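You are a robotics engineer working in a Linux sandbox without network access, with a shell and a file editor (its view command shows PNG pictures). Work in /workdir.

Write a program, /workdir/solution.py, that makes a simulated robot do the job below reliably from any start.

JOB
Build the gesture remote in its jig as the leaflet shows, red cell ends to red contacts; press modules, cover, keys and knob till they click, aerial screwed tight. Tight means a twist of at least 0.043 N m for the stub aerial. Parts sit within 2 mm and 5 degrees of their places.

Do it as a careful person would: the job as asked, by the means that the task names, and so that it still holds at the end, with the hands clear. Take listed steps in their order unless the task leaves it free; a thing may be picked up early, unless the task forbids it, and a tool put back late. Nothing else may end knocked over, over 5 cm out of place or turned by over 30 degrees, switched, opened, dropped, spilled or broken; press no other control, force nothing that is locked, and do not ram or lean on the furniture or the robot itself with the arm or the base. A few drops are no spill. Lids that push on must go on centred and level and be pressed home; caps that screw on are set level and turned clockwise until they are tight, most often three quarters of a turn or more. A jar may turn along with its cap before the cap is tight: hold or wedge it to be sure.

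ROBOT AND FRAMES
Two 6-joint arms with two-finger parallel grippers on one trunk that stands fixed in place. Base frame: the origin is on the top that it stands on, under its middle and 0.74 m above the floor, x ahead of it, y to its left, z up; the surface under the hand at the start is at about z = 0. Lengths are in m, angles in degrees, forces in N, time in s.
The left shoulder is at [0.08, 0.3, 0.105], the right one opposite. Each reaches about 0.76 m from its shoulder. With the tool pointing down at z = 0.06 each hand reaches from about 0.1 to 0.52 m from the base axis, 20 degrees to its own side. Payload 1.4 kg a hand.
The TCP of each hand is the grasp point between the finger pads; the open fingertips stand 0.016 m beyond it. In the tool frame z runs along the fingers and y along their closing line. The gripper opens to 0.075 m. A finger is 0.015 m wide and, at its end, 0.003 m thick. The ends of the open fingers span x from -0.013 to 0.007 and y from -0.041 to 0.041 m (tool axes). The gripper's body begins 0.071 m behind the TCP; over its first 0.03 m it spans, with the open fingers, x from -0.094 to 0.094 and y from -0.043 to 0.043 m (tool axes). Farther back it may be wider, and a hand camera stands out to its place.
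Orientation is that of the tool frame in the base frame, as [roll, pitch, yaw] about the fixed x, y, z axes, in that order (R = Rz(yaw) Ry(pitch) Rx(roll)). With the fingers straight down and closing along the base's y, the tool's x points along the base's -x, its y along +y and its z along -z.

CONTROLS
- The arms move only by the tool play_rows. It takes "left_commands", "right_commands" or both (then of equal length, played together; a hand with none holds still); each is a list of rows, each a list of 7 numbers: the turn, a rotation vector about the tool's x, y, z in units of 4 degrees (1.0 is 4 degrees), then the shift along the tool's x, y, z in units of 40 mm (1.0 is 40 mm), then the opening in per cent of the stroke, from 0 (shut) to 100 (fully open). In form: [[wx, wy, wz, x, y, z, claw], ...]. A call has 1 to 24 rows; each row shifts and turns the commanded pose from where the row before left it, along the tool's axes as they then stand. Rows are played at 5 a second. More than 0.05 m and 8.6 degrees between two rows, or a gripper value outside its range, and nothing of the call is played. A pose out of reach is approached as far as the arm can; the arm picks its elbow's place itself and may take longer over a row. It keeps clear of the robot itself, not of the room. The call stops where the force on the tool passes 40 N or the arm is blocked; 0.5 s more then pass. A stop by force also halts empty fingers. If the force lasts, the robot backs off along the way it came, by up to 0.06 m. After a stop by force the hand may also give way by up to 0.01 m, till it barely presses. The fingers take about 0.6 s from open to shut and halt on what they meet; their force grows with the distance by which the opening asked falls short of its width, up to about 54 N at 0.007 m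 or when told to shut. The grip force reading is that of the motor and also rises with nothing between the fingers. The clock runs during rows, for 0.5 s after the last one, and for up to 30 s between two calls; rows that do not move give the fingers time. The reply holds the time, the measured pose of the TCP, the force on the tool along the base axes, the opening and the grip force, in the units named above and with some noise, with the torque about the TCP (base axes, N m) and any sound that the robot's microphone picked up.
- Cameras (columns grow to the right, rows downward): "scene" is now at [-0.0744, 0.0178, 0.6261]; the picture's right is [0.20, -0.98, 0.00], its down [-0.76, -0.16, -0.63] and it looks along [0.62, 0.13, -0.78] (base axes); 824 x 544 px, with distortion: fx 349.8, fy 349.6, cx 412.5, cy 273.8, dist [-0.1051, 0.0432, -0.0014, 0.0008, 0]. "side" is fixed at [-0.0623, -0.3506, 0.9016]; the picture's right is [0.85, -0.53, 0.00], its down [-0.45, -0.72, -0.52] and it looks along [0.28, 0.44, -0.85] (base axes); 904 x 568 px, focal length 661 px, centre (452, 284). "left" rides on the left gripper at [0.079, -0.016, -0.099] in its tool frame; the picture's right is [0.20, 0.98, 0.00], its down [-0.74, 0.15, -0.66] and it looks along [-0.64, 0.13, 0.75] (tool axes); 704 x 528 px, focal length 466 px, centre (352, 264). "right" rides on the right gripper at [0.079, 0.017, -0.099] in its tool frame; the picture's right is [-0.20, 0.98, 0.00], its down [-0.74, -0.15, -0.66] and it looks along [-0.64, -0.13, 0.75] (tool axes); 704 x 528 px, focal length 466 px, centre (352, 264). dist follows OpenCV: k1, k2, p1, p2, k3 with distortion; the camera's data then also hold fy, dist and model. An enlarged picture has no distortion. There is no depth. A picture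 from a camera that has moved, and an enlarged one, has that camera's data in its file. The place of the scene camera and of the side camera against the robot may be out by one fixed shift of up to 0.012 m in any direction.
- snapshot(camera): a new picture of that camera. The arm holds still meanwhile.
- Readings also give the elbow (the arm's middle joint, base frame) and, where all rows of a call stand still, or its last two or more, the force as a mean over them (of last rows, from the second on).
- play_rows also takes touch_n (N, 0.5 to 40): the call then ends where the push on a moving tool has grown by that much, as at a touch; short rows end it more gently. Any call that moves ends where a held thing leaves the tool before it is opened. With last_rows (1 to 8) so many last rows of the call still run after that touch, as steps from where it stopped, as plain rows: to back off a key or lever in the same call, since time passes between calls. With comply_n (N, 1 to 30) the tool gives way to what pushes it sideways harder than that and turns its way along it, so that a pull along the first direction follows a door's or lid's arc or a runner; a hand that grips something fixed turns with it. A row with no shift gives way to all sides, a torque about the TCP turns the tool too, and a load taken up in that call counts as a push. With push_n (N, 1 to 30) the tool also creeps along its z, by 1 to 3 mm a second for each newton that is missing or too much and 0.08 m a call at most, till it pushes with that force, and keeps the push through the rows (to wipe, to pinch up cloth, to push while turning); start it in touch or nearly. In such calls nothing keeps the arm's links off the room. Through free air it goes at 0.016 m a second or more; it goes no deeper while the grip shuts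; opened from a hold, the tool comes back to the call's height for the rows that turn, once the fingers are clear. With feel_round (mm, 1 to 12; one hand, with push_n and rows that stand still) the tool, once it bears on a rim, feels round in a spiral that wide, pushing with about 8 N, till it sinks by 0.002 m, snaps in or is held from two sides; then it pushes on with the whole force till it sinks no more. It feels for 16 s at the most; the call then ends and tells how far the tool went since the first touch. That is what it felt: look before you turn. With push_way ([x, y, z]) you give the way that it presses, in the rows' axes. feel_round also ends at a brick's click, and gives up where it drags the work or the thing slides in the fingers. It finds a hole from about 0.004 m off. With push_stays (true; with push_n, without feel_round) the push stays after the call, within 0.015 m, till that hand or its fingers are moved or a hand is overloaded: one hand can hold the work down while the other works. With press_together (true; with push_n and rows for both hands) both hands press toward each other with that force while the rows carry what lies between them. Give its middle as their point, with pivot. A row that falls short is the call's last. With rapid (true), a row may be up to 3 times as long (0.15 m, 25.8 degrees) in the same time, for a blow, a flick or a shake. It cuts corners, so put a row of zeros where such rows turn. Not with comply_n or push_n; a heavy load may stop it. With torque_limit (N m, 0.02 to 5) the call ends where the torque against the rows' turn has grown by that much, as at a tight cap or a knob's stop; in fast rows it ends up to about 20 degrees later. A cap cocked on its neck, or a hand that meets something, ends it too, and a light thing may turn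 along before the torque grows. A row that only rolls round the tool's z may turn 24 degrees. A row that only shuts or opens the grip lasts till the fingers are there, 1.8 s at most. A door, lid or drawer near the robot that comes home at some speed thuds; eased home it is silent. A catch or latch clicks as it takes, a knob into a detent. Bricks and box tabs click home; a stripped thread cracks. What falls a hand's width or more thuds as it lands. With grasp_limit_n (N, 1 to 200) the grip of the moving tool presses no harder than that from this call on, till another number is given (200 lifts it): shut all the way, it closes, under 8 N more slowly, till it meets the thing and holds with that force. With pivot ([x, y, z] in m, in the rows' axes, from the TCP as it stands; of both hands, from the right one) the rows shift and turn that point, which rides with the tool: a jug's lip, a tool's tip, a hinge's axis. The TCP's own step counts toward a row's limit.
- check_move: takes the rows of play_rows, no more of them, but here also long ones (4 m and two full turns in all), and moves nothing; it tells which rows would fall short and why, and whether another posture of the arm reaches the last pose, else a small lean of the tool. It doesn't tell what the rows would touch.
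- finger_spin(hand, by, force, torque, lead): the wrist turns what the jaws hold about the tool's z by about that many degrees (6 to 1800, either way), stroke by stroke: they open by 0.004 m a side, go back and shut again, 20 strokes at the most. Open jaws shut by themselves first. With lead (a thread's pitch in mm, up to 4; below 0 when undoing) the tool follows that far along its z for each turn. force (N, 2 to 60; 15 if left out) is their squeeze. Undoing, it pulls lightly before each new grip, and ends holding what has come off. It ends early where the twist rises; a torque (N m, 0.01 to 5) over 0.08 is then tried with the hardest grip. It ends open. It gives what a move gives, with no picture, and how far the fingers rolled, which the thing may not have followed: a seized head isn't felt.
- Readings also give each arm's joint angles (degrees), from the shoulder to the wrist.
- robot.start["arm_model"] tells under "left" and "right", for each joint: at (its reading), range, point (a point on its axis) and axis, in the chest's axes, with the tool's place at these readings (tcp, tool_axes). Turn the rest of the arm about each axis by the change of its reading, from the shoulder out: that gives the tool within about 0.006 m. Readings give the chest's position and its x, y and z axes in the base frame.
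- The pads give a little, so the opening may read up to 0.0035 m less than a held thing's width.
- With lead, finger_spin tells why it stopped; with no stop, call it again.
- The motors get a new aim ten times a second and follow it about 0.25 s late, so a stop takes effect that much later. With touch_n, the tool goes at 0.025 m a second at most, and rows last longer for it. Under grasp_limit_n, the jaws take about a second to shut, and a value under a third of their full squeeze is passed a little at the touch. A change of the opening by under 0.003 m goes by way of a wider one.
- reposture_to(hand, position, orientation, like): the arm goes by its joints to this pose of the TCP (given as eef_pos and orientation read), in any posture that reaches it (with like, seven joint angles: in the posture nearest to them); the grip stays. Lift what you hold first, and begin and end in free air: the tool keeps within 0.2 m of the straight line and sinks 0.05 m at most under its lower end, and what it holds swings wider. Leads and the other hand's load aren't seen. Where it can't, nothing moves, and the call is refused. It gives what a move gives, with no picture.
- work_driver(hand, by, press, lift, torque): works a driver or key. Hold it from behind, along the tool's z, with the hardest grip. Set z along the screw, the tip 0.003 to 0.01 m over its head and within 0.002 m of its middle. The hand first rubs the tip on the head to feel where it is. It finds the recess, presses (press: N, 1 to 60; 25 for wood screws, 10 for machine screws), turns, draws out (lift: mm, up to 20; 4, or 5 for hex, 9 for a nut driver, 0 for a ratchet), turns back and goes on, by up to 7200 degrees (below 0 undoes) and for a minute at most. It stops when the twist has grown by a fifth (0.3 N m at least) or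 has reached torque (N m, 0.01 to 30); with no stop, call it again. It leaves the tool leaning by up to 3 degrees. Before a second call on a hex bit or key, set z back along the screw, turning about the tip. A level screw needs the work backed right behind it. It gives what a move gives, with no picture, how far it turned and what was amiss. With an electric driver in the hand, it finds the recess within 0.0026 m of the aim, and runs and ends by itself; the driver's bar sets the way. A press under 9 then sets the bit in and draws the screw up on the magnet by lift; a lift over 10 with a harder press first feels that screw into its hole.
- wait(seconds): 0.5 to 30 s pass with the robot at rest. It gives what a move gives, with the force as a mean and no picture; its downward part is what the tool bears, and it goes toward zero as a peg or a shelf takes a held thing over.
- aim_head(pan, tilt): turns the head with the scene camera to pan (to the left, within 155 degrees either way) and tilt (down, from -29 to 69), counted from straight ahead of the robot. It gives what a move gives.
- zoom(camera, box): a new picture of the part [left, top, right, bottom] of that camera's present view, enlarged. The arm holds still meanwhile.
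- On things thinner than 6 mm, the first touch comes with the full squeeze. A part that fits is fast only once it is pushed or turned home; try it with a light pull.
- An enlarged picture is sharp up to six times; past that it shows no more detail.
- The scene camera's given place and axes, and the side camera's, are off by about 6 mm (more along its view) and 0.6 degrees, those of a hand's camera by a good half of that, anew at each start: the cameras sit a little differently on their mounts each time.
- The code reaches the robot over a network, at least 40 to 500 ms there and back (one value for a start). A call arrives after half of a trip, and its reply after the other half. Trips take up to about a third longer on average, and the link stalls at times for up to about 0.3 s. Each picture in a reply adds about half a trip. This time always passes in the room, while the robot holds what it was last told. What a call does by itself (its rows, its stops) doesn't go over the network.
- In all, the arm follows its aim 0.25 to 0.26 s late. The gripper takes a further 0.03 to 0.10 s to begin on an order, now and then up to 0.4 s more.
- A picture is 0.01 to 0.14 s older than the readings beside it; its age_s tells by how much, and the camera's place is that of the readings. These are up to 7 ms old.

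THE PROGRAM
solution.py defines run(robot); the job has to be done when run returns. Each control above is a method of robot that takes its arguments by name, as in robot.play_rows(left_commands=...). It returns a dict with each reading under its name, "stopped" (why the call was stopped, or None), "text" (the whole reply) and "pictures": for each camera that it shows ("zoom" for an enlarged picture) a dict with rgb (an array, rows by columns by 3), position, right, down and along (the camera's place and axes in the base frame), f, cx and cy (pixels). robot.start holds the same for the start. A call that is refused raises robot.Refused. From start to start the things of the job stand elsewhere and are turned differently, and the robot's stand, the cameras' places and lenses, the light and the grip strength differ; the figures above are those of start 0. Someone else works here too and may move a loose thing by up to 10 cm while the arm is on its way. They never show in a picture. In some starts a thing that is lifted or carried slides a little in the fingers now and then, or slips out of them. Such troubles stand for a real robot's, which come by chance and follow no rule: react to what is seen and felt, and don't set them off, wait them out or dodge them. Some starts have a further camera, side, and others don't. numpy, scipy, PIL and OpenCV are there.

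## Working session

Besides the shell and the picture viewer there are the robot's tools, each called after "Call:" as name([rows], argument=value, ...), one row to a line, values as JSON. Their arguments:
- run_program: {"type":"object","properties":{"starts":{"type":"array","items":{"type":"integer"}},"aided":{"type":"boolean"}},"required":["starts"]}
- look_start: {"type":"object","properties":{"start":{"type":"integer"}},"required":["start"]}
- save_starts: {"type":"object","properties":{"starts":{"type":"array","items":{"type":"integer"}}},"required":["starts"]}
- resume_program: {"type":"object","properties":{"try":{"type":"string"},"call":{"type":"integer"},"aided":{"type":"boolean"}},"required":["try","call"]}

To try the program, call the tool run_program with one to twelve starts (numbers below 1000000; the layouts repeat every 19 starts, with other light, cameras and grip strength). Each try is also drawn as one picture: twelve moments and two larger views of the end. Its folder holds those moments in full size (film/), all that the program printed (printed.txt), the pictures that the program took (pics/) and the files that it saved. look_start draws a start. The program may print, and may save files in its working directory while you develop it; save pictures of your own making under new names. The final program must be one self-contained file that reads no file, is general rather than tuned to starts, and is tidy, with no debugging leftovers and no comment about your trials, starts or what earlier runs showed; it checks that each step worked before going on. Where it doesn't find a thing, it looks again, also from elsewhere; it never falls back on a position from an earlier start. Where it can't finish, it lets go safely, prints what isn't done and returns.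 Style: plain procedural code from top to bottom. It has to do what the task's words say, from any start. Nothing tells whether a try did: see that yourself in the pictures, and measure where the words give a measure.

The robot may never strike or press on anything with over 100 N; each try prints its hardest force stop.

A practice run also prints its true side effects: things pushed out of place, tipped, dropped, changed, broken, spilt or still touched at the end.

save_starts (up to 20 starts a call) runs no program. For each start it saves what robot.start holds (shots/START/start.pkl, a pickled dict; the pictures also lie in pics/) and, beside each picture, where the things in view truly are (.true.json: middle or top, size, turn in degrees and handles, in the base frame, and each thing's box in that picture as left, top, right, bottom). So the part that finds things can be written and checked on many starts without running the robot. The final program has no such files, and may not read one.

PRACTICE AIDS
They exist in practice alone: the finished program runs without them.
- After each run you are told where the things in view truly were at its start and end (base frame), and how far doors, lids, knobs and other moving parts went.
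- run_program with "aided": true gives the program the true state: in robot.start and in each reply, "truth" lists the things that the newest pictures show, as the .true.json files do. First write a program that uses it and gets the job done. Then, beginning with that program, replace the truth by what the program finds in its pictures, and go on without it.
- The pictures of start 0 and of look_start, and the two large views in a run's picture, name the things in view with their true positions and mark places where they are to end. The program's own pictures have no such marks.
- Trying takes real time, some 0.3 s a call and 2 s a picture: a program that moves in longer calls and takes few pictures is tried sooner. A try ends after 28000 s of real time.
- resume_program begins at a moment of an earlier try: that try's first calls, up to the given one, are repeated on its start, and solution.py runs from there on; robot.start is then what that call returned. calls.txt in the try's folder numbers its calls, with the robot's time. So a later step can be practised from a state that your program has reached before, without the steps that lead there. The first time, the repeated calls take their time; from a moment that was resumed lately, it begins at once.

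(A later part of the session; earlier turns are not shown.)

```bash
cd /workdir; cat src/75_fit* src/90_run*
```

```text
# ---------------------------------------------------------------- fitting parts, and checking them

AIM_OFFSETS = np.array([(0, 0, 0), (0, 0, 0), (0.9, 0, 0), (-0.9, 0, 0), (0, 0.9, 0), (0, -0.9, 0)]) * MM
CAUGHT_ABOVE = {'module': 4.4, 'key': 3.2, 'knob': 4.4, 'aerial': 5.5}
SEATED_WITHIN = {'cell': 3.0, 'board': 2.2, 'aerial': 5.0}
COVER_PRESSES = [(7, -18), (-38, -8), (37, -18)]
AERIAL_TWIST = 0.06


def fine_turns(part):
    """The turns that leave a part the same; those of a round one in half degrees."""
    turns = part['turns']
    return turns if len(turns) < 12 else pose(R=rotation(np.arange(720)[:, None] * rotation_vector(turns[1, :3, :3]) / 30))


def tool_for(arm, goal, like):
    """The tool pose that puts the held part at the goal, turned so that the tool stands most as in like."""
    tools = goal @ fine_turns(arm['held']) @ inverse(arm['in hand'])
    return tools[apart(tools, like)[1].argmin()]


def look_at_remote(job, arm):
    view = take_view(job, arm['side'])
    set_exposure(job, view)
    locate_hand(job, arm, view)
    locate_remote(job, arm, view)
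    log_view(job, 'aim', view, [(job['remote shape'], job['bench'])])  #DEV
    return view


def aim_part(job, arm, like, mm):
    """The tool's pose that puts the held part where it is to be let go, by the hand's own view of both."""
    part = arm['held']
    look_at_remote(job, arm)
    look_in_hand(job, arm, mm)
    T = tool_for(arm, release_pose(job, part), like)
    mm, degrees = apart(T, like)
    log(job, 'aimed', mm, degrees)  #DEV
    crowded = (mm > 5 or degrees > 10) and np.isinf(
        crowding(surroundings(job, T[:3, 3], part), shifted(T, 2 * MM * UP)[None], np.array([arm['held width']]), MM)[0])
    if crowded or joint_room(joints_to_reach(arm, T)) < 0:
        raise RuntimeError('the %s lies awkwardly in the fingers' % part['name'])
    return T


def push(job, arm, force):
    down = hand_pose(arm)[:3, :3].T @ -UP
    play(job, arm, [], 8, push_n=force, push_way=[float(x) for x in down])


def lower_cell(job, arm, T):
    """The flat end goes in first with room to spare, and is then drawn up to its contact so that the nub clears the other."""
    redward = goal_of(job, arm['held'])[:3, 0] * MM
    sink(job, arm, shifted(T, 1.5 * redward), (11, 9, 7.5, 4.2))
    glide(job, arm, shifted(hand_pose(arm), -5 * redward), stride=0.003)
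    log(job, 'drawn', miss(arm, T))  #DEV
    for _ in range(2):
        if miss(arm, T)[2] > 0.8:
            glide(job, arm, shifted(hand_pose(arm), -miss(arm, T)[2] * MM * UP), stride=0.003)


def enter(job, arm, like):
    """Lower the held part into its place; where it catches on the rim, draw back and aim anew."""
    part = arm['held']
    kind, entry = part['kind'], (part['entry'] - CELL_DROP * (part['kind'] == 'cell')) / MM
    square, clear = 0.2 if part['shape']['radius'] > 0.05 else 0.5, 38 if kind == 'cover' else entry + 12
    travel(job, arm, above(arm, like, (clear + 5) * MM))
    checkpoint(job, 'over ' + part['name'], like)  #DEV
    for offset in AIM_OFFSETS:
        T = aim_part(job, arm, like, 2.0)
        settle(job, arm, above(arm, T, (clear + 3) * MM), 1.5, 2)
        sink(job, arm, T, (clear, clear - 3, 24, 17, entry + 6), square)
        T = aim_part(job, arm, like, 0.8)
        if np.linalg.norm(miss(arm, T)[:2]) > 4:
            lift(job, arm, (clear - entry) * MM)
            continue
        if kind == 'cell':
            lower_cell(job, arm, T)
        else:
            T = shifted(T, turn(UP, heading(T[:3, 0])) @ offset)
            sink(job, arm, T, entry + np.array([4, 2.7, 1.6]), square)
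            for rise in (0.9, 0.2):
                if np.linalg.norm(miss(arm, T)[:2]) > 0.5:
                    sink(job, arm, T, [entry + rise], square)
            log(job, 'over', part['name'], miss(arm, T), offset / MM)  #DEV
            glide(job, arm, shifted(hand_pose(arm), -(miss(arm, T)[2] + 0.5) * MM * UP), 3, 0.003)
        log(job, 'lowered', part['name'], miss(arm, T))  #DEV
        log_truth(job, part, arm)  #DEV
        if miss(arm, T)[2] < CAUGHT_ABOVE.get(kind, np.inf):
            return
        lift(job, arm, (clear + 3 - miss(arm, T)[2]) * MM)
    raise RuntimeError('the %s did not go in' % part['name'])


def fit_at_place(job, view, part):
    """Measure a part that should sit in its place. Gives how far it is off in the picture, in mm at its worst corner."""
    shape, goal = part['shape'], goal_of(job, part)
    others, size, fits = bench_things(job), view['f'] / 0.15 * MM, []
    for rise, dip in [(0, 0), (0.5, 0), (1, 0)] + [(0.3, 8), (0.47, 13), (0.47, -13)] * (part['kind'] == 'cell'):
        guess = nudged(goal, np.r_[rise * part['entry'] * UP, -np.radians(dip) * goal[:3, 1]])
        T = coarse_align(view, shape, guess, others, int(3 * size)) if rise else guess
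        weights = weights_from(spread([1.5, 1.5, 0.5 + rise], [3 + 5 * rise, 3 + 5 * rise, 3]), guess[:3, :3] @ shape['middle'])
        T, share, _ = fit_edges([view], shape, T, others, guess, weights, [max(2, int(r * size)) for r in (1.8, 1.0, 0.5, 0.4)])
        fits.append((share * (0.92 if rise else 1) + 0.5 * agreement(job, view, part, T)[1], share, T))
    _, share, T = max(fits, key=lambda fit: fit[0])
    part['T'], alike = T, T @ fine_turns(part)
    moved = carry(alike[apart(alike, goal)[1].argmin()], shape['corners']) - carry(goal, shape['corners'])
    off = np.linalg.norm(np.cross(moved, unit(goal[:3, 3] - view['T'][:3, 3])), axis=1).max() / MM
    log(job, 'placed', part['name'], np.array([100 * fit[0] for fit in fits]), share, difference(T, goal) * DEV_UNITS, 'off', off)  #DEV
    return off if share > 0.25 else np.inf


def look_at_place(job, arm, part):
    shape, part['T'] = part['shape'], goal_of(job, part)
    view = look_at_remote(job, arm)
    if shape['radius'] < 0.05:
        view = take_view(job, arm['side'], carry(part['T'], shape['middle']), 0.03 + 1.6 * shape['radius'])
    off = fit_at_place(job, view, part)
    log_view(job, 'placed ' + part['name'], view, [(shape, part['T'])])  #DEV
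    log_truth(job, part)  #DEV
    return off


def press(job, arm, part, spot):
    """Press on a part's top with the shut fingertips, till it clicks."""
    top = COVER_HEIGHT * MM if part['kind'] == 'cover' else part['shape']['high'][2]
    point, R = carry(goal_of(job, part), np.r_[np.array(spot) * MM, top]), hand_pose(arm)[:3, :3]
    T = pose(point - R @ [1.5 * MM, 0, FINGERTIP], R)
    arm['claw'] = 0.0
    play(job, arm, [], 3)
    settle(job, arm, above(arm, T, 0.022), 1.5, 2)
    sink(job, arm, T, (17, 13, 9, 5), 1.0)
    glide(job, arm, shifted(hand_pose(arm), -miss(arm, T)[2] * MM * UP), 1, 0.003)
    for force in (10, 18, 26):
        if not part['fast']:
            push(job, arm, force)
            log(job, 'pressed', force, miss(arm, T), part['fast'])  #DEV
    set_opening(arm, 0.004)
    lift(job, arm, 0.02)
    set_opening(arm, 0.04)
    lift(job, arm, 0.012)


def screw_on(job, arm, part):
    """Turn the aerial clockwise till it is tight, and let go of it."""
    part['T'], arm['held'] = goal_of(job, part), None
    checkpoint(job, 'set aerial')  #DEV
    for _ in range(3):
        reply = note_reply(job, job['robot'].finger_spin(hand=arm['side'], by=1440, force=15, torque=AERIAL_TWIST, lead=0.8))
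        log(job, 'spin', reply['stopped'], reply['text'][reply['text'].find('right_elbow') + 36:].replace('\n', ' | '), reply[arm['side'] + '_torque'], reply[arm['side'] + '_joint angles'], arm['opening'] / MM)  #DEV
        if reply['stopped']:
            break
    part['fast'] = 'twist' in str(reply['stopped'])
    let_go(job, arm, 0.02, 0.075)


def check_part(job, arm, part):
    """Look whether a part sits in its place, pressing it home if it has yet to click; mark it as done if it does."""
    kind, off = part['kind'], look_at_place(job, arm, part)
    for spot in COVER_PRESSES if kind == 'cover' else [(0, 0)] if kind in CLICKING else []:
        if not part['fast'] and off < part['entry'] / MM + 3:
            press(job, arm, part, spot)
            off = look_at_place(job, arm, part)
    part['done'] = off < SEATED_WITHIN[kind] if kind in ('cell', 'board') else part['fast']
    log(job, 'DONE' if part['done'] else 'NOT YET', part['name'], 'fast', part['fast'], 'off', off)  #DEV
    update_bench(job)
    return off


def fit_part(job, arm, like):
    """Set the held part in its place, make it fast, let go and check it."""
    part = arm['held']
    kind = part['kind']
    enter(job, arm, like)
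    for force in (7, 11, 16) if kind in CLICKING else [] if kind == 'cell' else [4]:
        if not part['fast']:
            push(job, arm, force)
            log(job, 'pushed', force, miss(arm, tool_for(arm, goal_of(job, part), like)), part['fast'])  #DEV
    if kind == 'aerial':
        screw_on(job, arm, part)
    else:
        part['T'], gap = goal_of(job, part), widest_gap(job, part, hand_pose(arm), arm['held width'], (5, 4, 3, 2.5, 2))
        log(job, 'release gap', gap / MM)  #DEV
        let_go(job, arm, gap)
    check_part(job, arm, part)


def look_over(job, part):
    """Give a part that lies about in its place another look and another press or turn. False if it must come out again."""
    mm, degrees = apart(part['T'] @ fine_turns(part), goal_of(job, part))
    if not np.any((mm < part['entry'] / MM + 2) & (degrees < 15)):
        return False
    costs, goals = fittings(job, part)
    a, g = np.unravel_index((costs + part['costs']).argmin(), costs.shape)
    arm, tool = job['arms'][a], goals[a, g] @ part['grips'][g]
    take_turn(job, arm)
    set_opening(arm, part['widths'][g] + 0.014)
    travel(job, arm, above(arm, tool, 0.07 if part['kind'] == 'aerial' else 0.04))
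    if check_part(job, arm, part) < SEATED_WITHIN['aerial'] and part['kind'] == 'aerial':
        arm['held width'] = part['widths'][g]
        sink(job, arm, tool, (55, 40, 25, 12, 5, 2), 0.8)
        screw_on(job, arm, part)
        check_part(job, arm, part)
        return True
    return part['done']


# ---------------------------------------------------------------- the job

MOST_TRIES = 9


def make_job(robot):
    start, parts = robot.start, make_parts()
    job = {'robot': robot, 'arms': [make_arm(start, side) for side in ('left', 'right')], 'parts': parts, 'at work': parts[0],
           'eyes': {name: {'picture': picture, 'gain': None, 'fix': np.eye(4)} for name, picture in start['pictures'].items()}}
    update_bench(job)
    return job


def get_ready(job):
    """Find the jig, swing the arms aside, find the parts and calibrate the arms."""
    for pan in (None, 0, 25, -25):
        if pan is not None:
            aim_head(job, pan)
        if find_bench(job):
            break
    else:
        raise RuntimeError('the jig was not found')
    mark_out(job)
    for arm in job['arms']:
        q = joints_for(arm, arm['read'])
        raised = lifted(arm, q[None], 0.2, np.array([0.02]))[0]
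        way = np.vstack([np.linspace(q, raised, 6), np.linspace(raised, joints_for(arm, rest_pose(arm, arm['rest'])), 24)])
        play(job, arm, rows_through(arm, thinned(forward(arm, way))))
        arm['parked'] = arm['rest']
    aim_head(job, heading(job['bench'][:3, 3]) / 2)
    find_bench(job)
    survey(job, job['parts'])
    for arm in job['arms']:
        calibrate_arm(job, arm)
    checkpoint(job, 'calibrated')  #DEV


def handle(job, part):
    """Take a part once: to its place, or to where it can be gripped better."""
    put_back(job)
    job['at work'] = part
    if part['T'] is None:
        seek(job, part)
    if look_over(job, part):
        return
    plan = pick_up(job, part)
    tool = plan['to'] @ part['grips'][plan['grip']]
    if plan['home']:
        fit_part(job, plan['arm'], tool)
    else:
        set_down(job, plan['arm'], tool, lowest(part, plan['to']))


def build(job):
    """Work through the leaflet's steps; one that cannot be finished ends the work."""
    for kind in ('cell', 'board', 'module', 'cover', 'key', 'knob', 'aerial'):
        while left := [part for part in job['parts'] if part['kind'] == kind and not part['done']]:
            part = min(left, key=lambda part: part['tries'] // 3)
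            if part['tries'] >= MOST_TRIES:
                raise RuntimeError('gave up on the %s' % part['name'])
            part['tries'] += 1
            try:
                handle(job, part)
            except (RuntimeError, ValueError, job['robot'].Refused) as trouble:
                print('Trying again: %s.' % trouble)
                log_trouble(job, trouble)  #DEV
            checkpoint(job, 'after ' + part['name'])  #DEV


def clear_away(job):
    """Leave both hands empty and clear of the work."""
    for _ in range(3):
        try:
            put_back(job)
            for arm in job['arms']:
                if 'rest' in arm:
                    park(job, arm)
            return
        except (RuntimeError, ValueError, job['robot'].Refused) as trouble:
            print('While clearing away: %s.' % trouble)


def run(robot):
    robot = Counting(robot)  #DEV
    job = make_job(robot)
    try:
        get_ready(job)
        build(job)
    except (RuntimeError, ValueError, robot.Refused) as trouble:
        print('Stopped: %s.' % trouble)
        log_trouble(job, trouble)  #DEV
    clear_away(job)
    left = [part['name'] for part in job['parts'] if not part['done']]
    print('Not fitted: %s.' % ', '.join(left) if left else 'The remote is built.')
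    log_end(job)  #DEV
```

```bash
cd /workdir; cat src/70_skills* src/45_motion* src/17_parts*
```

```text
# ---------------------------------------------------------------- taking, carrying and setting down

GRIP_FORCE = 40


def look_at(job, arm, part):
    """Measure a loose part from the hand; that it lies on mat or table also tells the hand's height. False if it is not there."""
    shape = part['shape']
    middle, big = carry(part['T'], shape['middle']), shape['radius'] > 0.05
    view = take_view(job, arm['side']) if big else take_view(job, arm['side'], middle, 0.06 + shape['radius'])
    set_exposure(job, view)
    locate_hand(job, arm, view, [2.0, 2.0, 0.2], 0.1)
    if big:
        found = max((refine(job, view, part, part['T'], tilt, (0, -3, 3)) for tilt in (1.5, 5)), key=lambda one: one['share'])
        found = found if found['share'] > 0.25 and found['fill'] > 0.3 else None
    else:
        found = search(job, view, part, project(view, middle), 0.022)
    log_view(job, 'look ' + part['name'], view, [(shape, found['T'])] if found else [], name=part['name'], before=part['T'])  #DEV
    log(job, 'look', part['name'], found and (found['share'], found['fill']), found and (carry(found['T'], shape['middle']) - middle) / MM, found and angle_between(found['T'][:3, 2], UP), found and lowest(part, found['T']) / MM)  #DEV
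    part['T'] = found['T'] if found else None
    if found:
        gap = min((lowest(part, part['T']) - level for level in (0.0, MAT_TOP)), key=abs)
        if gap < 4 * MM:
            sight = carry(part['T'], shape['middle']) - view['T'][:3, 3]
            part['T'], arm['fix'] = shifted(part['T'], -gap * sight / sight[2]), shifted(arm['fix'], -0.7 * gap * sight / sight[2])
    return found is not None


def widest_gap(job, part, T, width, gaps):
    """The first of the gaps, in mm beside a part, that leaves the fingers clear of other things; else the last."""
    charts = surroundings(job, T[:3, 3], part)
    return MM * next((gap for gap in gaps if crowding(charts, T[None], np.array([width]), gap * MM)[0] < 1), gaps[-1])


def let_go(job, arm, gap, rise=0.03):
    set_opening(arm, arm['held width'] + 2 * gap)
    arm['held'] = None
    play(job, arm, [], 2)
    lift(job, arm, rise)


def hover(job, part):
    """Plan a grip, and bring the hand over the part till what it sees there no longer changes the plan."""
    looked = None
    for count in range(6):
        plan = plan_part(job, part, looked if count > 2 else None)
        arm, target = plan['arm'], plan['from'] @ part['grips'][plan['grip']]
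        rise = max(0.03, carry(part['T'], part['shape']['corners'])[:, 2].max() + 0.015 - (target[2, 3] - FINGERTIP))
        mm, degrees = apart(hand_pose(arm), above(arm, target, rise))
        log(job, 'plan', part['name'], arm['side'], plan['cost'], plan['home'], 'tilt', angle_between(target[:3, 2], -UP), mm, degrees)  #DEV
        if looked is arm and mm < 20 and degrees < 25:
            return plan, target, rise
        take_turn(job, arm)
        set_opening(arm, part['widths'][plan['grip']] + 0.012)
        travel(job, arm, above(arm, target, rise))
        if not look_at(job, arm, part):
            raise RuntimeError('the %s is not where it was' % part['name'])
        looked = arm
    raise RuntimeError('found no steady way to grip the %s' % part['name'])


def pick_up(job, part):
    """Take a part, and give the plan for it."""
    plan, target, rise = hover(job, part)
    arm, width = plan['arm'], part['widths'][plan['grip']]
    gap = widest_gap(job, part, target, width, (5, 3.5, 2.5))
    set_opening(arm, width + 2 * gap)
    settle(job, arm, above(arm, target, rise), 2.0, 1)
    sink(job, arm, target, (rise / MM - 8, 14, 9, 4, 0), 0.8)
    if miss(arm, target)[2] > 1.5:
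        sink(job, arm, target, [0], 0.8)
    if np.linalg.norm(miss(arm, target)) > 3.5:
        lift(job, arm, 0.03)
        raise RuntimeError('the fingers did not get round the %s' % part['name'])
    arm['claw'], arm['held width'] = 0.0, width
    play(job, arm, [], 3, grasp_limit_n=GRIP_FORCE)
    log(job, 'grip', width / MM, arm['opening'] / MM, miss(arm, target), 'gap', gap / MM)  #DEV
    if not -4 * MM < arm['opening'] - width < 2.5 * MM:
        arm['held width'] = max(width, arm['opening'])
        let_go(job, arm, gap)
        raise RuntimeError('the fingers missed the %s' % part['name'])
    off = carry(inverse(hand_pose(arm)), target[:3, 3]) * [1, 0, 1]
    arm['held'], arm['in hand'], arm['taken at'] = part, pose(off) @ inverse(part['grips'][plan['grip']]), hand_pose(arm)
    arm['taken level'], part['T'] = lowest(part, part['T']), None
    lift(job, arm, 0.03)
    return plan


def look_in_hand(job, arm, mm=2.0):
    """Measure how the held part lies in the fingers; where it may have slid, search more widely.

    The distance of a small part shows only roughly in its size, so what the grip told of it still counts.
    """
    part = arm['held']
    shape, big = part['shape'], part['shape']['radius'] > 0.05
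    middle = carry(hand_pose(arm) @ arm['in hand'], shape['middle'])
    view = take_view(job, arm['side'], None if big else middle, 0.028 + 1.6 * shape['radius'])
    hand, others, size, fits = hand_pose(arm), bench_things(job), view['f'] / 0.14 * MM, []
    pads, axes = carry(hand, 0.012 * UP), np.kron(np.eye(2), hand[:3, :3])
    for slide, pitch in [(mm, 0)] + [(4.0, pitch) for pitch in (0, -12, 12, -25, 25, -40, 40)]:
        if not fits or fits[0][1] < 0.45:
            guess = nudged(hand @ arm['in hand'], np.r_[0, 0, 0, hand[:3, 1] * np.radians(pitch / (1 + 2 * big))], pads)
            weights = weights_from(axes @ spread([slide, 0.8, slide], [1.5, 2 * slide, 1.5]) @ axes.T, pads - guess[:3, 3])
            T = coarse_align(view, shape, guess, others, int(2.5 * slide * size))
            fits.append(fit_edges([view], shape, T, others, guess, weights, [max(2, int(r * size)) for r in (1.8, 1.0, 0.5, 0.4)]))
    T, share, _ = max(fits, key=lambda fit: fit[1] * (1 if fit is fits[0] else 0.8))
    log(job, 'in hand', part['name'], share, difference(inverse(hand) @ T, arm['in hand']) * DEV_UNITS, 'w', arm['opening'] / MM, np.array([100 * fit[1] for fit in fits[:8 * (len(fits) > 1)]]))  #DEV
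    log_view(job, 'hand ' + part['name'], view, [(shape, T)] + view['in front'])  #DEV
    if share > 0.22:
        moved, sight = carry(T, shape['middle']) - carry(hand @ arm['in hand'], shape['middle']), unit(middle - view['T'][:3, 3])
        doubt = 0.5 * (not big and np.linalg.norm(np.cross(moved, sight)) < 2.5 * MM)
        arm['in hand'] = inverse(hand) @ shifted(T, -doubt * (moved @ sight) * sight)


def set_down(job, arm, T, level):
    """Set the held part down with the tool at about T, on a surface at that level."""
    part = arm['held']
    travel(job, arm, above(arm, T, 0.03))
    look_in_hand(job, arm)
    T = shifted(T, UP * (level - lowest(part, T @ arm['in hand'])))
    sink(job, arm, T, (15, 6), 1.0)
    glide(job, arm, T, touch_n=6)
    part['T'] = hand_pose(arm) @ arm['in hand']
    let_go(job, arm, widest_gap(job, part, hand_pose(arm), arm['held width'], (6, 4, 2.5)))
    look_at(job, arm, part)


def put_back(job):
    """Set whatever a hand still holds down where it was taken from."""
    for arm in job['arms']:
        if arm['held'] is not None:
            set_down(job, arm, arm['taken at'], arm['taken level'])


# ---------------------------------------------------------------- moving

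def note_reply(job, reply):
    for arm in job['arms']:
        if arm['side'] + '_eef_pos' in reply:
            arm['read'], arm['opening'] = reading(reply, arm['side']), reply[arm['side'] + '_grip_width']
    if any(sound in str(reply.get('heard')) for sound in ('snap', 'click')) and job['at work']['kind'] in CLICKING:
        job['at work']['fast'] = True
    log_reply(job, reply)  #DEV
    return reply


def command_for(arm, T):
    """The pose to ask for, so that the tool truly gets to T."""
    q = joints_to_reach(arm, inverse(arm['fix']) @ T)
    if np.isnan(q).any():
        raise RuntimeError('a pose is out of reach')
    return forward(arm, q)


def rows_through(arm, commands, stride=0.04):
    rows = []
    for A, B in zip([arm['read']] + list(commands), commands):
        step, (mm, degrees) = difference(B, A), apart(B, A)
        count = int(max(mm * MM / stride, degrees / 8)) + 1
        stations = [nudged(A, step * k / count) for k in range(count + 1)]
        for first, second in zip(stations, stations[1:]):
            D = inverse(first) @ second
            rows.append(np.r_[np.degrees(rotation_vector(D[:3, :3])) / 4, D[:3, 3] / 0.04])
    return rows


def play(job, arm, rows, still=0, **options):
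    """Play rows, and make sure that nothing was lost or run into on the way."""
    rows = [[float(x) for x in row] + [arm['claw']] for row in list(rows) + [np.zeros(6)] * still]
    arm['parked'] = None
    for first in range(0, len(rows), 24):
        reply = note_reply(job, job['robot'].play_rows(**{arm['side'] + '_commands': rows[first:first + 24]}, **options))
        part, emptied = arm['held'], 'left the tool' in str(reply['stopped'])
        if part is not None and (emptied or arm['opening'] < arm['held width'] - 5 * MM):
            arm['held'] = None
            raise RuntimeError('the %s slipped from the fingers' % part['name'])
        if emptied:
            return
        if reply['stopped'] and 'touch_n' not in options:
            raise RuntimeError('the %s hand was stopped' % arm['side'])


def glide(job, arm, T, still=1, stride=0.04, **options):
    play(job, arm, rows_through(arm, [command_for(arm, T)], stride), still, **options)


def settle(job, arm, T, within=0.6, tries=3):
    """Correct the hand till it stands within so many mm of a pose."""
    for _ in range(tries):
        mm, degrees = apart(hand_pose(arm), T)
        if mm < within and degrees < 1.5 * within:
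            break
        glide(job, arm, T, still=2)


def miss(arm, T):
    """How far the fingertips, or what they hold, are from where the tool pose T would have them, in mm."""
    tip = FINGERTIP * UP if arm['held'] is None else arm['in hand'][:3, 3]
    return (carry(hand_pose(arm), tip) - carry(T, tip)) / MM


def sink(job, arm, T, rises, square_within=0.5):
    """Come down on a pose by way of these heights in mm, mending at each what the joints' friction left of the last step.

    The wrist has the most play, so it is left alone while it is nearly square.
    """
    for rise in rises:
        aim, now = shifted(T, rise * MM * UP), hand_pose(arm)
        if miss(arm, aim)[2] > 0:
            glide(job, arm, shifted(now, -miss(arm, aim) * MM) if apart(aim, now)[1] < square_within else aim, stride=0.012)
            log(job, '   sink', rise, miss(arm, T), (difference(hand_pose(arm), T) * DEV_UNITS)[3:])  #DEV


def set_opening(arm, width):
    arm['claw'] = float(np.clip(width / 0.075 * 100, 0, 100))


def lifted(arm, q, floor, pull):
    """Joint angles with the tool at least that high and drawn in, leaning it outward as far as the wrist needs."""
    T = forward(arm, q)
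    across = turn(UP, np.degrees(q[:, 0])) @ ASIDE
    spots = T[:, :3, 3] + np.clip(floor - T[:, 2, 3], 0, None)[:, None] * UP - pull[:, None] * np.cross(across, UP)
    trials = joints_for(arm, pose(spots, turn(across, -np.arange(0, 62, 2.0)[:, None]) @ T[:, :3, :3]))
    fits = joint_room(trials) >= np.minimum(joint_room(q) - 0.01, 1.0)
    return np.where(fits.any(0)[:, None], trials[fits.argmax(0), np.arange(len(q))], q)


def above(arm, T, rise):
    """A pose that far over T, leant outward if the arm needs it."""
    q = joints_for(arm, command_for(arm, T))[None]
    return arm['fix'] @ true_pose(arm, lifted(arm, q, forward(arm, q)[0, 2, 3] + rise, np.zeros(1))[0])


def lift(job, arm, rise):
    """Rise straight out of a tight place: the joints that turn back are led through their play at once."""
    q, top = joints_for(arm, arm['read']), above(arm, hand_pose(arm), rise)
    goal = joints_for(arm, command_for(arm, top))
    lead = np.clip(goal - q, -1.5 * JOINT_PLAY, 1.5 * JOINT_PLAY)
    play(job, arm, rows_through(arm, forward(arm, np.linspace(q, goal, int(rise / 0.008) + 2)[1:] + lead)), 1)
    if miss(arm, top)[2] < -6:
        glide(job, arm, top)


def load_points(arm):
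    """Points on the hand and what it holds, in the tool frame."""
    points = hand_points(np.eye(4), max(arm['opening'], arm['claw'] * 0.00075 * (arm['held'] is None)), 0.0)[::3]
    if arm['held'] is None:
        return points
    shape = arm['held']['shape']
    grid = np.stack(np.meshgrid(*[np.linspace(a, b, int((b - a) / 0.025) + 2) for a, b in zip(shape['low'], shape['high'])]), -1)
    return np.vstack([points, carry(arm['in hand'], grid.reshape(-1, 3))])


def route(job, arm, goal):
    """Joint angles on a way up, across and down to the goal's, clear of everything."""
    start = joints_for(arm, arm['read'])
    ends = forward(arm, np.array([start, goal]))
    mm, degrees = apart(*ends)
    far = mm > 60 or degrees > 30
    chart = widened(height_map(fixed_things(job) + loose_things(job, arm['held']), np.array([0.2, 0.0]), 0.8, 0.005), 0.012)
    share = np.linspace(0, 1, int(max(mm / 25, np.degrees(np.abs(goal - start)).max() / 5)) + 2)
    between, points, best = start + share[:, None] * (goal - start), load_points(arm), (np.inf, None)
    for floor in np.arange(ends[:, 2, 3].min(), 0.27, 0.015):
        for pull in (0, 0.04, -0.04, 0.08):
            if 10 * (floor + abs(pull)) < best[0]:
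                way = lifted(arm, between, floor, pull * np.clip(3 * np.sin(np.pi * share), 0, 1))
                swept = carry(true_pose(arm, way), points)
                sunk = np.maximum(heights_at(chart, swept) + 0.012, 0.072 * far) - swept[..., 2]
                risk = np.clip(np.maximum(sunk.max(1), 0.015 - body_gap(arm, way)), 0, 0.02).sum()
                cost = 10 * (floor + abs(pull)) + 100 * risk
                best = min(best, (cost, way), key=lambda pair: pair[0])
    rise = [lifted(arm, np.array([q] * 4), np.linspace(z, forward(arm, top)[2, 3], 5)[:4], np.zeros(4))
            for q, z, top in [(start, ends[0, 2, 3], best[1][0]), (goal, ends[1, 2, 3], best[1][-1])]]
    return np.vstack([rise[0], best[1], rise[1][::-1]])


def thinned(commands):
    """The poses without those that a single row can pass by."""
    kept = [commands[0]]
    for here, then in zip(commands[1:], commands[2:]):
        mm, degrees = apart(then, kept[-1])
        legs = np.diff([kept[-1][:3, 3], here[:3, 3], then[:3, 3]], axis=0)
        if mm > 39 or degrees > 7.9 or np.linalg.norm(np.cross(*legs)) > 0.004 * max(mm * MM, 0.002):
            kept.append(here)
    return kept[1:] + [commands[-1]]


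def travel(job, arm, T):
    """Take the hand to a pose by a safe way, with the other arm parked."""
    if apart(hand_pose(arm), T)[0] > 60:
        arm['fix'] = np.eye(4)
    goal = joints_for(arm, command_for(arm, T))
    for _ in range(3):
        play(job, arm, rows_through(arm, thinned(forward(arm, route(job, arm, goal)))), 1)
        mm, degrees = apart(hand_pose(arm), T)
        if mm < 20 and degrees < 6:
            return settle(job, arm, T, 2.5)
        log(job, 'travel fell short', mm, degrees)  #DEV
    raise RuntimeError('the %s hand did not get through' % arm['side'])


def park(job, arm, short_by=0):
    """Put an arm aside, out of the other's way and the scene camera's."""
    swing = max(arm['rest'] - short_by, -25)
    if arm['parked'] != swing:
        travel(job, arm, rest_pose(arm, swing))
        arm['parked'] = swing


def take_turn(job, arm):
    """Clear the bench for this arm."""
    for other in job['arms']:
        if other is not arm:
            park(job, other)


CLICKING = ('module', 'cover', 'key', 'knob')


def grips_across(centre, closing, width, depths, slides=((0, 0, 0),), pitches=range(-180, 180, 10), cost=0.0, fitting=True):
    """Ways to grip a part, in its frame and in mm: the fingertips reach past the centre by one of the depths."""
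    closing = unit(np.array(closing, float))
    down = -UP if abs(closing[2]) < 0.5 else AHEAD
    grips = []
    for y in (closing, -closing):
        for pitch in pitches:
            z = turn(y, pitch) @ down
            R = np.c_[np.cross(y, z), y, z]
            for depth in depths:
                for slide in slides:
                    grips.append((pose((np.add(centre, slide) + depth * z) * MM - FINGERTIP * z, R), width * MM,
                                  cost + 0.15 * (max(depths) - depth) + 0.04 * np.linalg.norm(slide), fitting))
    return grips


def turns_about(axis, count):
    return pose(R=turn(axis, np.arange(count) * 360 / count))


def tipped(about, degrees):
    """Which way is up, in a part's frame, when it lies tipped about that axis of its own."""
    return [turn(about, d) @ UP for d in degrees]


def make_part(name, kind, solids, place, turns, grips, rests, entry, colour, leans=()):
    """A part: its place in the remote, the turns that leave it the same, its ways to lie, and its depth of entry in mm."""
    frames, widths, costs, fitting = [np.array(column) for column in zip(*grips)]
    return {'name': name, 'kind': kind, 'solids': solids, 'shape': make_shape(solids), 'place': place, 'turns': turns,
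            'grips': frames, 'widths': widths, 'costs': costs, 'fitting': fitting, 'rests': np.array(rests),
            'lies': list(rests) + list(leans), 'entry': entry * MM, 'colour': colour, 'T': None, 'fast': False, 'done': False, 'tries': 0}


def place_at(x, y, z, facing=0):
    return pose(np.array([x, y, z]) * MM, turn(UP, facing))


def make_cap(name, kind, colour, spot, across, shoulder, top, across_top, seat):
    grips = (grips_across((0, 0, top / 2), ASIDE, across, (2, 3.5, 5), [(0, 0, 0), (0, 0, 2)])
             + grips_across((0, 0, top / 2), UP, top, (2, 5), pitches=[0], cost=1, fitting=False))
    return make_part(name, kind, cap_body(colour, across, shoulder, top, across_top), place_at(*spot, seat),
                     turns_about(UP, 24), grips, tipped(ASIDE, (0, 90, 180)), 8, colour)


def make_module(name, colour, spot, plate, leans, *body):
    grips = (grips_across((0, 0, 8), ASIDE, plate[1], (2.5, 4, 5.5), [(0, 0, 0), (-4, 0, 0), (4, 0, 0)])
             + grips_across((0, 0, 8), AHEAD, plate[0], (2.5, 4, 5.5), [(0, 0, 0), (0, -3, 0), (0, 3, 0)], cost=0.3)
             + grips_across((0, 0, 6.5), UP, 13, (2, 5), pitches=range(0, 360, 90), cost=2, fitting=False))
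    rests = tipped(AHEAD, (0, 180) + leans[0]) + tipped(ASIDE, leans[1])
    return make_part(name, 'module', module_body(colour, plate, *body), place_at(*spot, BOARD_SEAT + 1.6),
                     turns_about(UP, 2), grips, rests, 6, colour, tipped(AHEAD, [19]))


def make_parts():
    """The parts in the leaflet's order."""
    some_pitch = range(-30, 31, 10)
    cell_grips = (grips_across((0, 0, 0), ASIDE, 14, (1.5, 3, 4.5), [(x, 0, 0) for x in (0, -5, 5, -10, 10, -14.5, 14.5)],
                               range(-90, 91, 10))
                  + grips_across((0, 0, 0), AHEAD, 50, (2, 4.5), pitches=[0], cost=2, fitting=False))
    board_grips = (grips_across((-8, -18.5, 7.5), ASIDE, 41, [2.5], [(0, 0, 0), (30, 0, 0)], some_pitch)
                   + grips_across((7, -4, 7.5), AHEAD, 42, [2.5], [(0, 0, 0), (0, -29, 0)], some_pitch))
    cover_grips = (grips_across((0, 28, 31.5), ASIDE, 36, [2.5], [(0, 0, 0), (-18, 0, 0), (18, 0, 0)], some_pitch)
                   + grips_across((0, 22, 31.5), AHEAD, 60, [2.5], pitches=some_pitch, cost=0.3))
    buzzer_grips = ([grip for a in range(0, 90, 15) for grip in
                     grips_across((0, 0, 10), turn(UP, a) @ AHEAD, 16, (2, 3.5, 5), [(0, 0, 0), (0, 0, -1.5)])]
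                    + grips_across((0, 0, 7), UP, 14.4, (2, 5), pitches=[0], cost=1, fitting=False))
    aerial_grips = (grips_across((0, 0, 24), ASIDE, 13, [8], pitches=[0])
                    + grips_across((0, 0, 28), ASIDE, 13, (2.5, 4), cost=0.5, fitting=False))
    return ([make_part('cell', 'cell', CELL, place_at(0, y, TRAY_FLOOR + 7, 90 - 90 * red), turns_about(AHEAD, 24), cell_grips,
                       tipped(ASIDE, (0, 90, -90)), 12, 'red', tipped(ASIDE, (-48, -24, 24, 48))) for y, red in CELL_ROWS.items()]
            + [make_part('board', 'board', BOARD, place_at(0, 0, BOARD_SEAT), turns_about(UP, 1), board_grips, [UP], 7, 'board'),
               make_module('screen module', 'blue', (0, 28), (50, 28), ((39, 110), (46, 100)),
                           (36, 10), (48, 24), 13.6, 'black', (42.8, 19, 0.2)),
               make_module('tilt module', 'purple', (-45, 30), (22, 18), ((64, 90), (73, 90)),
                           (17.6, 11), (22, 18), 11.7, 'black', (7.5, 7, 1.2)),
               make_module('radio module', 'red', (43, 30), (26, 18), ((61, 102), (78, 102)),
                           (23, 10), (24, 16), 13.1, 'any', (15.8, 10.6, 0.4)),
               make_part('buzzer', 'module', BUZZER_BODY, place_at(*BUZZER, BOARD_SEAT + 1.6), turns_about(UP, 4), buzzer_grips,
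                         tipped(ASIDE, (0, 80, 180)), 6, 'black'),
               make_part('cover', 'cover', COVER, place_at(0, 0, COVER_SEAT), turns_about(UP, 1), cover_grips, [UP], 4, 'black',
                         tipped(AHEAD, (-13, 13)) + tipped(ASIDE, (-11, 11)))]
            + [make_cap(colour + ' key', 'key', colour, spot, 16, 11, 12.3, 13.7, 40) for colour, spot in KEYS.items()]
            + [make_cap('knob', 'knob', 'orange', KNOB, 24, 14.7, 16.2, 21, 40),
               make_part('aerial', 'aerial', AERIAL, place_at(*STUD, 40), turns_about(UP, 24), aerial_grips,
                         tipped(ASIDE, (0, 91)), 8, 'black')])
```

```bash
cd /workdir; cat src/20_arm* src/15_things*
```

```text
# ---------------------------------------------------------------- the arms and their errors
# Joint angles here: swing, shoulder, elbow, wrist, sideways tilt and roll, counted alike for both arms.

JOINT_RANGES = np.radians([[-135, 135], [-85, 115], [18, 172], [-87, 87], [-85, 85], [-118, 118]])
JOINT_PLAY = np.radians([0.08, 0.3, 0.22, 0.45, 0.42, 0.45])
# The errors of an arm: joint offsets, shift and turn of its foot, shift and turn of its tool, sag of two joints.
ERROR_SIZES = np.r_[np.radians([2.5] * 6), [12 * MM, 12 * MM, 4 * MM], np.radians([0.6] * 3), [1.2 * MM] * 3, np.radians([0.3] * 3),
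                    np.radians([2, 0.5])]


def reading(reply, side):
    return pose(reply[side + '_eef_pos'], Rotation.from_euler('xyz', reply[side + '_orientation'], degrees=True).as_matrix())


def camera_pose(picture):
    return pose(picture['position'], Rotation.from_matrix(np.c_[picture['right'], picture['down'], picture['along']]).as_matrix())


def make_arm(start, side):
    model = start['arm_model'][side]
    foot, shoulder, _, elbow, wrist, tilt, roll = np.array(model['point']) + start['chest position']
    roll_axis = unit(np.array(model['axis'][6]))
    centre = roll + roll_axis * ((tilt - roll) @ roll_axis)
    return {'side': side, 'outward': np.sign(foot[1]), 'foot': foot * [1, 1, 0],
            'shoulder': (np.linalg.norm((shoulder - foot)[:2]), shoulder[2]),
            'links': np.linalg.norm([elbow - shoulder, wrist - elbow, centre - wrist], axis=1),
            'bend': np.radians(angle_between(elbow - shoulder, wrist - elbow) - model['at'][3]),
            'tcp': np.array(model['tool_axes']) @ (np.array(model['tcp']) + start['chest position'] - centre),
            'camera': inverse(reading(start, side)) @ camera_pose(start['pictures'][side]), 'mount': np.eye(4),
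            'errors': np.zeros(len(ERROR_SIZES)), 'sightings': [], 'fix': np.eye(4), 'parked': None,
            'read': reading(start, side), 'opening': start[side + '_grip_width'], 'claw': 100.0, 'held': None}


def arm_points(arm, q):
    """Shoulder, elbow, wrist and wrist centre."""
    slants = np.cumsum(q[..., 1:4], -1) + [0, arm['bend'], 0]
    steps = np.stack([np.sin(slants), np.cos(slants)], -1) * arm['links'][:, None]
    out, up = np.moveaxis(np.cumsum(np.insert(steps, 0, arm['shoulder'], -2), -2), -1, 0)
    return np.stack([out * np.cos(q[..., :1]), out * np.sin(q[..., :1]), up], -1) + arm['foot']


def forward(arm, q):
    degrees = np.degrees(q)
    R = (turn(UP, degrees[..., 0]) @ turn(ASIDE, degrees[..., 1:4].sum(-1)) @ turn(AHEAD, degrees[..., 4])
         @ turn(UP, degrees[..., 5]))
    return pose(arm_points(arm, q)[..., 3, :] + R @ arm['tcp'], R)


def joints_for(arm, T):
    """The joint angles for a tool pose; NaN where it is too far."""
    centre = T[..., :3, 3] - T[..., :3, :3] @ arm['tcp'] - arm['foot']
    swing = np.arctan2(centre[..., 1], centre[..., 0])
    cos, sin = np.cos(swing)[..., None], np.sin(swing)[..., None]
    out_row, side_row = cos * T[..., 0, :3] + sin * T[..., 1, :3], cos * T[..., 1, :3] - sin * T[..., 0, :3]
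    slant = np.arctan2(out_row[..., 2], T[..., 2, 2]) % (2 * np.pi)
    upper, fore, last = arm['links']
    out = np.hypot(centre[..., 0], centre[..., 1]) - arm['shoulder'][0] - last * np.sin(slant)
    up = centre[..., 2] - arm['shoulder'][1] - last * np.cos(slant)
    with np.errstate(invalid='ignore'):
        crook = np.arccos((out ** 2 + up ** 2 - upper ** 2 - fore ** 2) / (2 * upper * fore))
    shoulder = np.arctan2(out, up) - np.arctan2(fore * np.sin(crook), upper + fore * np.cos(crook))
    elbow = crook - arm['bend']
    return np.stack([swing, shoulder, elbow, slant - shoulder - elbow, -np.arcsin(np.clip(side_row[..., 2], -1, 1)),
                     np.arctan2(side_row[..., 0], side_row[..., 1])], -1)


def error_parts(arm, errors, q):
    """The joints' errors at these angles, and the errors of foot and tool as poses."""
    offsets = np.broadcast_to(errors[:6], q.shape).copy()
    offsets[..., 1] += errors[18] * (0.5 * np.sin(q[..., 1]) - 0.2)
    offsets[..., 3] += errors[19] * np.sin(q[..., 1:4].sum(-1))
    return offsets, nudged(np.eye(4), errors[6:12], arm['foot']), nudged(np.eye(4), errors[12:18])


def true_pose(arm, q, errors=None):
    offsets, foot, tool = error_parts(arm, arm['errors'] if errors is None else errors, q)
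    return foot @ forward(arm, q + offsets) @ tool


def joints_to_reach(arm, T):
    """The joint angles to ask for, so that the tool truly gets to T."""
    _, foot, tool = error_parts(arm, arm['errors'], np.zeros(6))
    q = joints_for(arm, inverse(foot) @ T @ inverse(tool))
    return q - error_parts(arm, arm['errors'], q - arm['errors'][:6])[0]


def joint_room(q):
    """Degrees left to the nearest end of a joint's range."""
    return np.nan_to_num(np.degrees(np.minimum(q - JOINT_RANGES[:, 0], JOINT_RANGES[:, 1] - q).min(-1)), nan=-99.0)


def hand_pose(arm):
    """Where the tool truly is: by the arm's calibration, and by what its camera last saw here."""
    return arm['fix'] @ true_pose(arm, joints_for(arm, arm['read']))


def calibrate(arm):
    """Fit the arm's errors to its sightings: the joint angles, the camera's true pose and the weights of that."""
    q, cameras, weights = [np.array(column) for column in zip(*arm['sightings'])]
    seen = cameras @ inverse(arm['mount'] @ arm['camera'])
    roots = np.swapaxes(np.linalg.cholesky(weights), 1, 2)

    def misfit(errors):
        return (roots @ difference(true_pose(arm, q, errors), seen)[..., None])[..., 0]

    for _ in range(4):
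        now = misfit(arm['errors'])
        slopes = np.stack([(misfit(arm['errors'] + step) - now) * 1e3 for step in np.diag(ERROR_SIZES) / 1e3], -1)
        trust = 1 / np.sqrt(1 + np.sum(now ** 2, 1, keepdims=True) / 30)
        slopes, now = (slopes * trust[..., None]).reshape(-1, len(ERROR_SIZES)), (now * trust).ravel()
        arm['errors'] = arm['errors'] - ERROR_SIZES * np.linalg.solve(
            slopes.T @ slopes + np.eye(len(ERROR_SIZES)), slopes.T @ now + arm['errors'] / ERROR_SIZES)


def tool_pose(position, facing, pitch=0.0, lean=0.0):
    """The tool with its camera facing that heading, and the fingers pitched that way and leant sideways."""
    return pose(position, turn(UP, facing) @ turn(ASIDE, 180 - np.asarray(pitch, float)) @ turn(AHEAD, lean))


# ---------------------------------------------------------------- the things of the job
# The remote's own frame has x to the right and y away, as in the leaflet, and begins under the tray's middle.

COLOURS = {
    'mat': (92, 121, 105), 'wood': (168, 141, 108), 'rim': (135, 100, 62), 'jig': (174, 149, 110),
    'tray': (190, 188, 185), 'board': (26, 88, 44), 'cover': (52, 53, 58), 'black': (27, 26, 27),
    'finger': (50, 49, 46), 'grey': (115, 122, 122), 'brass': (110, 100, 25), 'white': (232, 230, 228),
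    'red': (160, 32, 26), 'orange': (200, 92, 16), 'yellow': (212, 170, 14), 'green': (46, 128, 60),
    'blue': (38, 76, 158), 'purple': (98, 55, 149), 'any': (np.nan,) * 3,
}
MATT = ('mat', 'wood', 'rim', 'jig')
MAT_TOP = 18 * MM
TABLE_ENDS = (-680, 612)
CELL_ROWS = {28: 1, 0: -1, -28: 1}
PINS = [(-68, 36), (68, -20)]
KEYS = {'blue': (-8, -4), 'purple': (22, -4), 'yellow': (52, -4), 'green': (-8, -33), 'red': (22, -33), 'white': (52, -33)}
KNOB, STUD, BUZZER = (-60, -20), (69, 34), (-33, -20)
TRAY_FLOOR, TRAY_RIM, BOARD_SEAT, COVER_SEAT, COVER_HEIGHT = 3.4, 17.5, 18.9, 13.6, 26

TABLE = [box('wood', 0, 0, -60, -18, 2400, 2400)]
MAT = [box('mat', 0, 15, -0.05, 0, 680, 320), box('rim', 0, 15, -18, -0.05, 680, 320)]
PEGS = [box('jig', x, y + dy, 0, 4.5, 5.5, 3.5) for x in (-170, -130) for y in (-38, -74, -110) for dy in (-8.5, 8.5)]
RAILS = [box('jig', x, 90, 0, 10, 8, 70) for x in (-255, -175)]
LEAFLET = [box('any', 0, 288 + rise / 3, -18, rise + 20, 2400, 200) for rise in range(-18, 260, 20)]
WALL = [box('any', TABLE_ENDS[0] - 200, 0, -18, 1000, 400, 2400)]
JIG = walls('jig', 0, 0, 0, 8.8, 184.7, 120.8, 7.2)
TRAY = [box('tray', 0, 0, 0, TRAY_FLOOR, 160.8, 96.8)] + walls('tray', 0, 0, 0, TRAY_RIM, 168, 104, 3.6)
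TRAY_INSIDE = (
    [cone('tray', x, y, TRAY_FLOOR, BOARD_SEAT, 7, sides=12)
     for x, y in [(68, 36), (-68, -36), (40, 0), (-40, 0), (0, 42), (0, -42)]]
    + [cone('tray', x, y, z0, z1, across, sides=12)
       for x, y in PINS for z0, z1, across in [(TRAY_FLOOR, BOARD_SEAT, 10), (BOARD_SEAT, 25, 4.2)]]
    + [box('red' if end == red else 'black', 27 * end, y, TRAY_FLOOR, 14.7, 2.9, 16)
       for y, red in CELL_ROWS.items() for end in (-1, 1)]
    + [box('tray', x, y + dy, TRAY_FLOOR, 10.5, 6, 3.3) for y in CELL_ROWS for x in (-20, 20) for dy in (-8.85, 8.85)]
    + [box('red', 11 * red, y, TRAY_FLOOR, TRAY_FLOOR + 0.1, *size)
       for y, red in CELL_ROWS.items() for size in [(6.4, 1.2), (1.2, 6.4)]])
STEMS = ([cone('grey', x, y, 21, 27, 4.4, sides=12) for x, y in KEYS.values()]
         + [cone('any', *KNOB, 21, 29, 5.8, sides=12), cone('brass', *STUD, 21, 29, 4.8, sides=12)])
BOARD = ([box('board', 0, 0, 0, 1.6, 152, 88)] + [cone('any', x, y, 1.6, 1.65, 5.1, sides=12) for x, y in PINS]
         + [solid for x, y in KEYS.values()
            for solid in (box('black', x, y, 1.6, 11, 12, 12), cone('grey', x, y, 11, 21, 8, sides=12))]
         + [box('any', *KNOB, 1.6, 9.6, 14, 14), cone('any', *KNOB, 9.6, 21, 8.2, sides=12),
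            cone('any', *STUD, 1.6, 21, 8, sides=12), box('black', *BUZZER, 1.6, 7.4, 6, 6)]
         + [box('black', x, y, 1.6, 7.4, wide, 3.6) for x, y, wide in [(-45, 30, 12), (0, 28, 30), (43, 30, 16)]]
         + [box('black', -48, 4, 1.6, 3, 14, 9), box('black', -28, 6, 1.6, 3, 7, 5)] + STEMS)
COVER = ([box('cover', 0, 0, 0, COVER_HEIGHT, 168, 104)] + walls('cover', 0, 28, COVER_HEIGHT, 36, 60, 36, 3)
         + [cone('any', x, y, COVER_HEIGHT, COVER_HEIGHT + 0.05, 10) for x, y in list(KEYS.values()) + [KNOB, STUD]]
         + [box('any', 0, 28, COVER_HEIGHT, COVER_HEIGHT + 0.05, 46, 22)])
CELL = set_at(pose(R=turn(ASIDE, 90)), [cone(colour, 0, 0, *sizes, sides=24) for colour, *sizes in [
    ('any', -24.9, -24.8, 10.6), ('black', -24.8, 9.7, 13.95), ('red', 9.7, 23, 13.95), ('any', 23, 23.1, 10.6), ('any', 23.1, 25.1, 5)]])
AERIAL = [cone('brass', 0, 0, 0, 9, 12.8, sides=24), cone('black', 0, 0, 9, 32, 13, sides=24),
          cone('black', 0, 0, 32, 78, 13, 9.1, sides=24), cone('black', 0, 0, 78, 81, 9.1, 6.3, sides=24)]
BUZZER_BODY = (walls('black', 0, 0, 0, 7, 12.7, 12.7, 2)
               + [cone('black', 0, 0, 7, 14.4, 16, sides=24), cone('grey', 0, 0, 14.4, 14.45, 3)])


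def module_body(colour, plate, socket, body, top, chip_colour, chip):
    return (walls('black', 0, 0, 0, 7.2, *socket, 2) + [box(colour, 0, 0, 7.2, 8.4, *plate), box(colour, 0, 0, 8.4, top, *body),
                                                        box(chip_colour, 0, 0, top, top + chip[2], *chip[:2])])


def cap_body(colour, across, shoulder, top, across_top):
    return [cone('any', 0, 0, -0.05, 0, 7), cone(colour, 0, 0, 0, shoulder, across, sides=32),
            cone(colour, 0, 0, shoulder, top, across, across_top, sides=32)]


def finger_solids(opening):
    """Both fingers in the tool frame, from rings of z, least x, most x, inner y and outer y."""
    rings = [(15.5, -4, 7, 0, 2), (6, -12.8, 6.9, -0.1, 4.2), (-10, -27, 7.1, 0.5, 6.4), (-35, -48.8, 7.6, 2, 16),
             (-57.5, -74, 8, 3, 25.3)]
    solids = []
    for side in (-1, 1):
        outlines = [np.array([[x, side * (opening / MM / 2 + y), z] for x, y in [(x1, y0), (x0, y0), (x0, y1), (x1, y1)]])
                    for z, x0, x1, y0, y1 in rings]
        solids += [('finger', upper, lower) for lower, upper in zip(outlines, outlines[1:])]
    return solids


PALM = [box('finger', -38, 0, -85, -57, 94, 130)]
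FINGERTIP = 15.5 * MM
```

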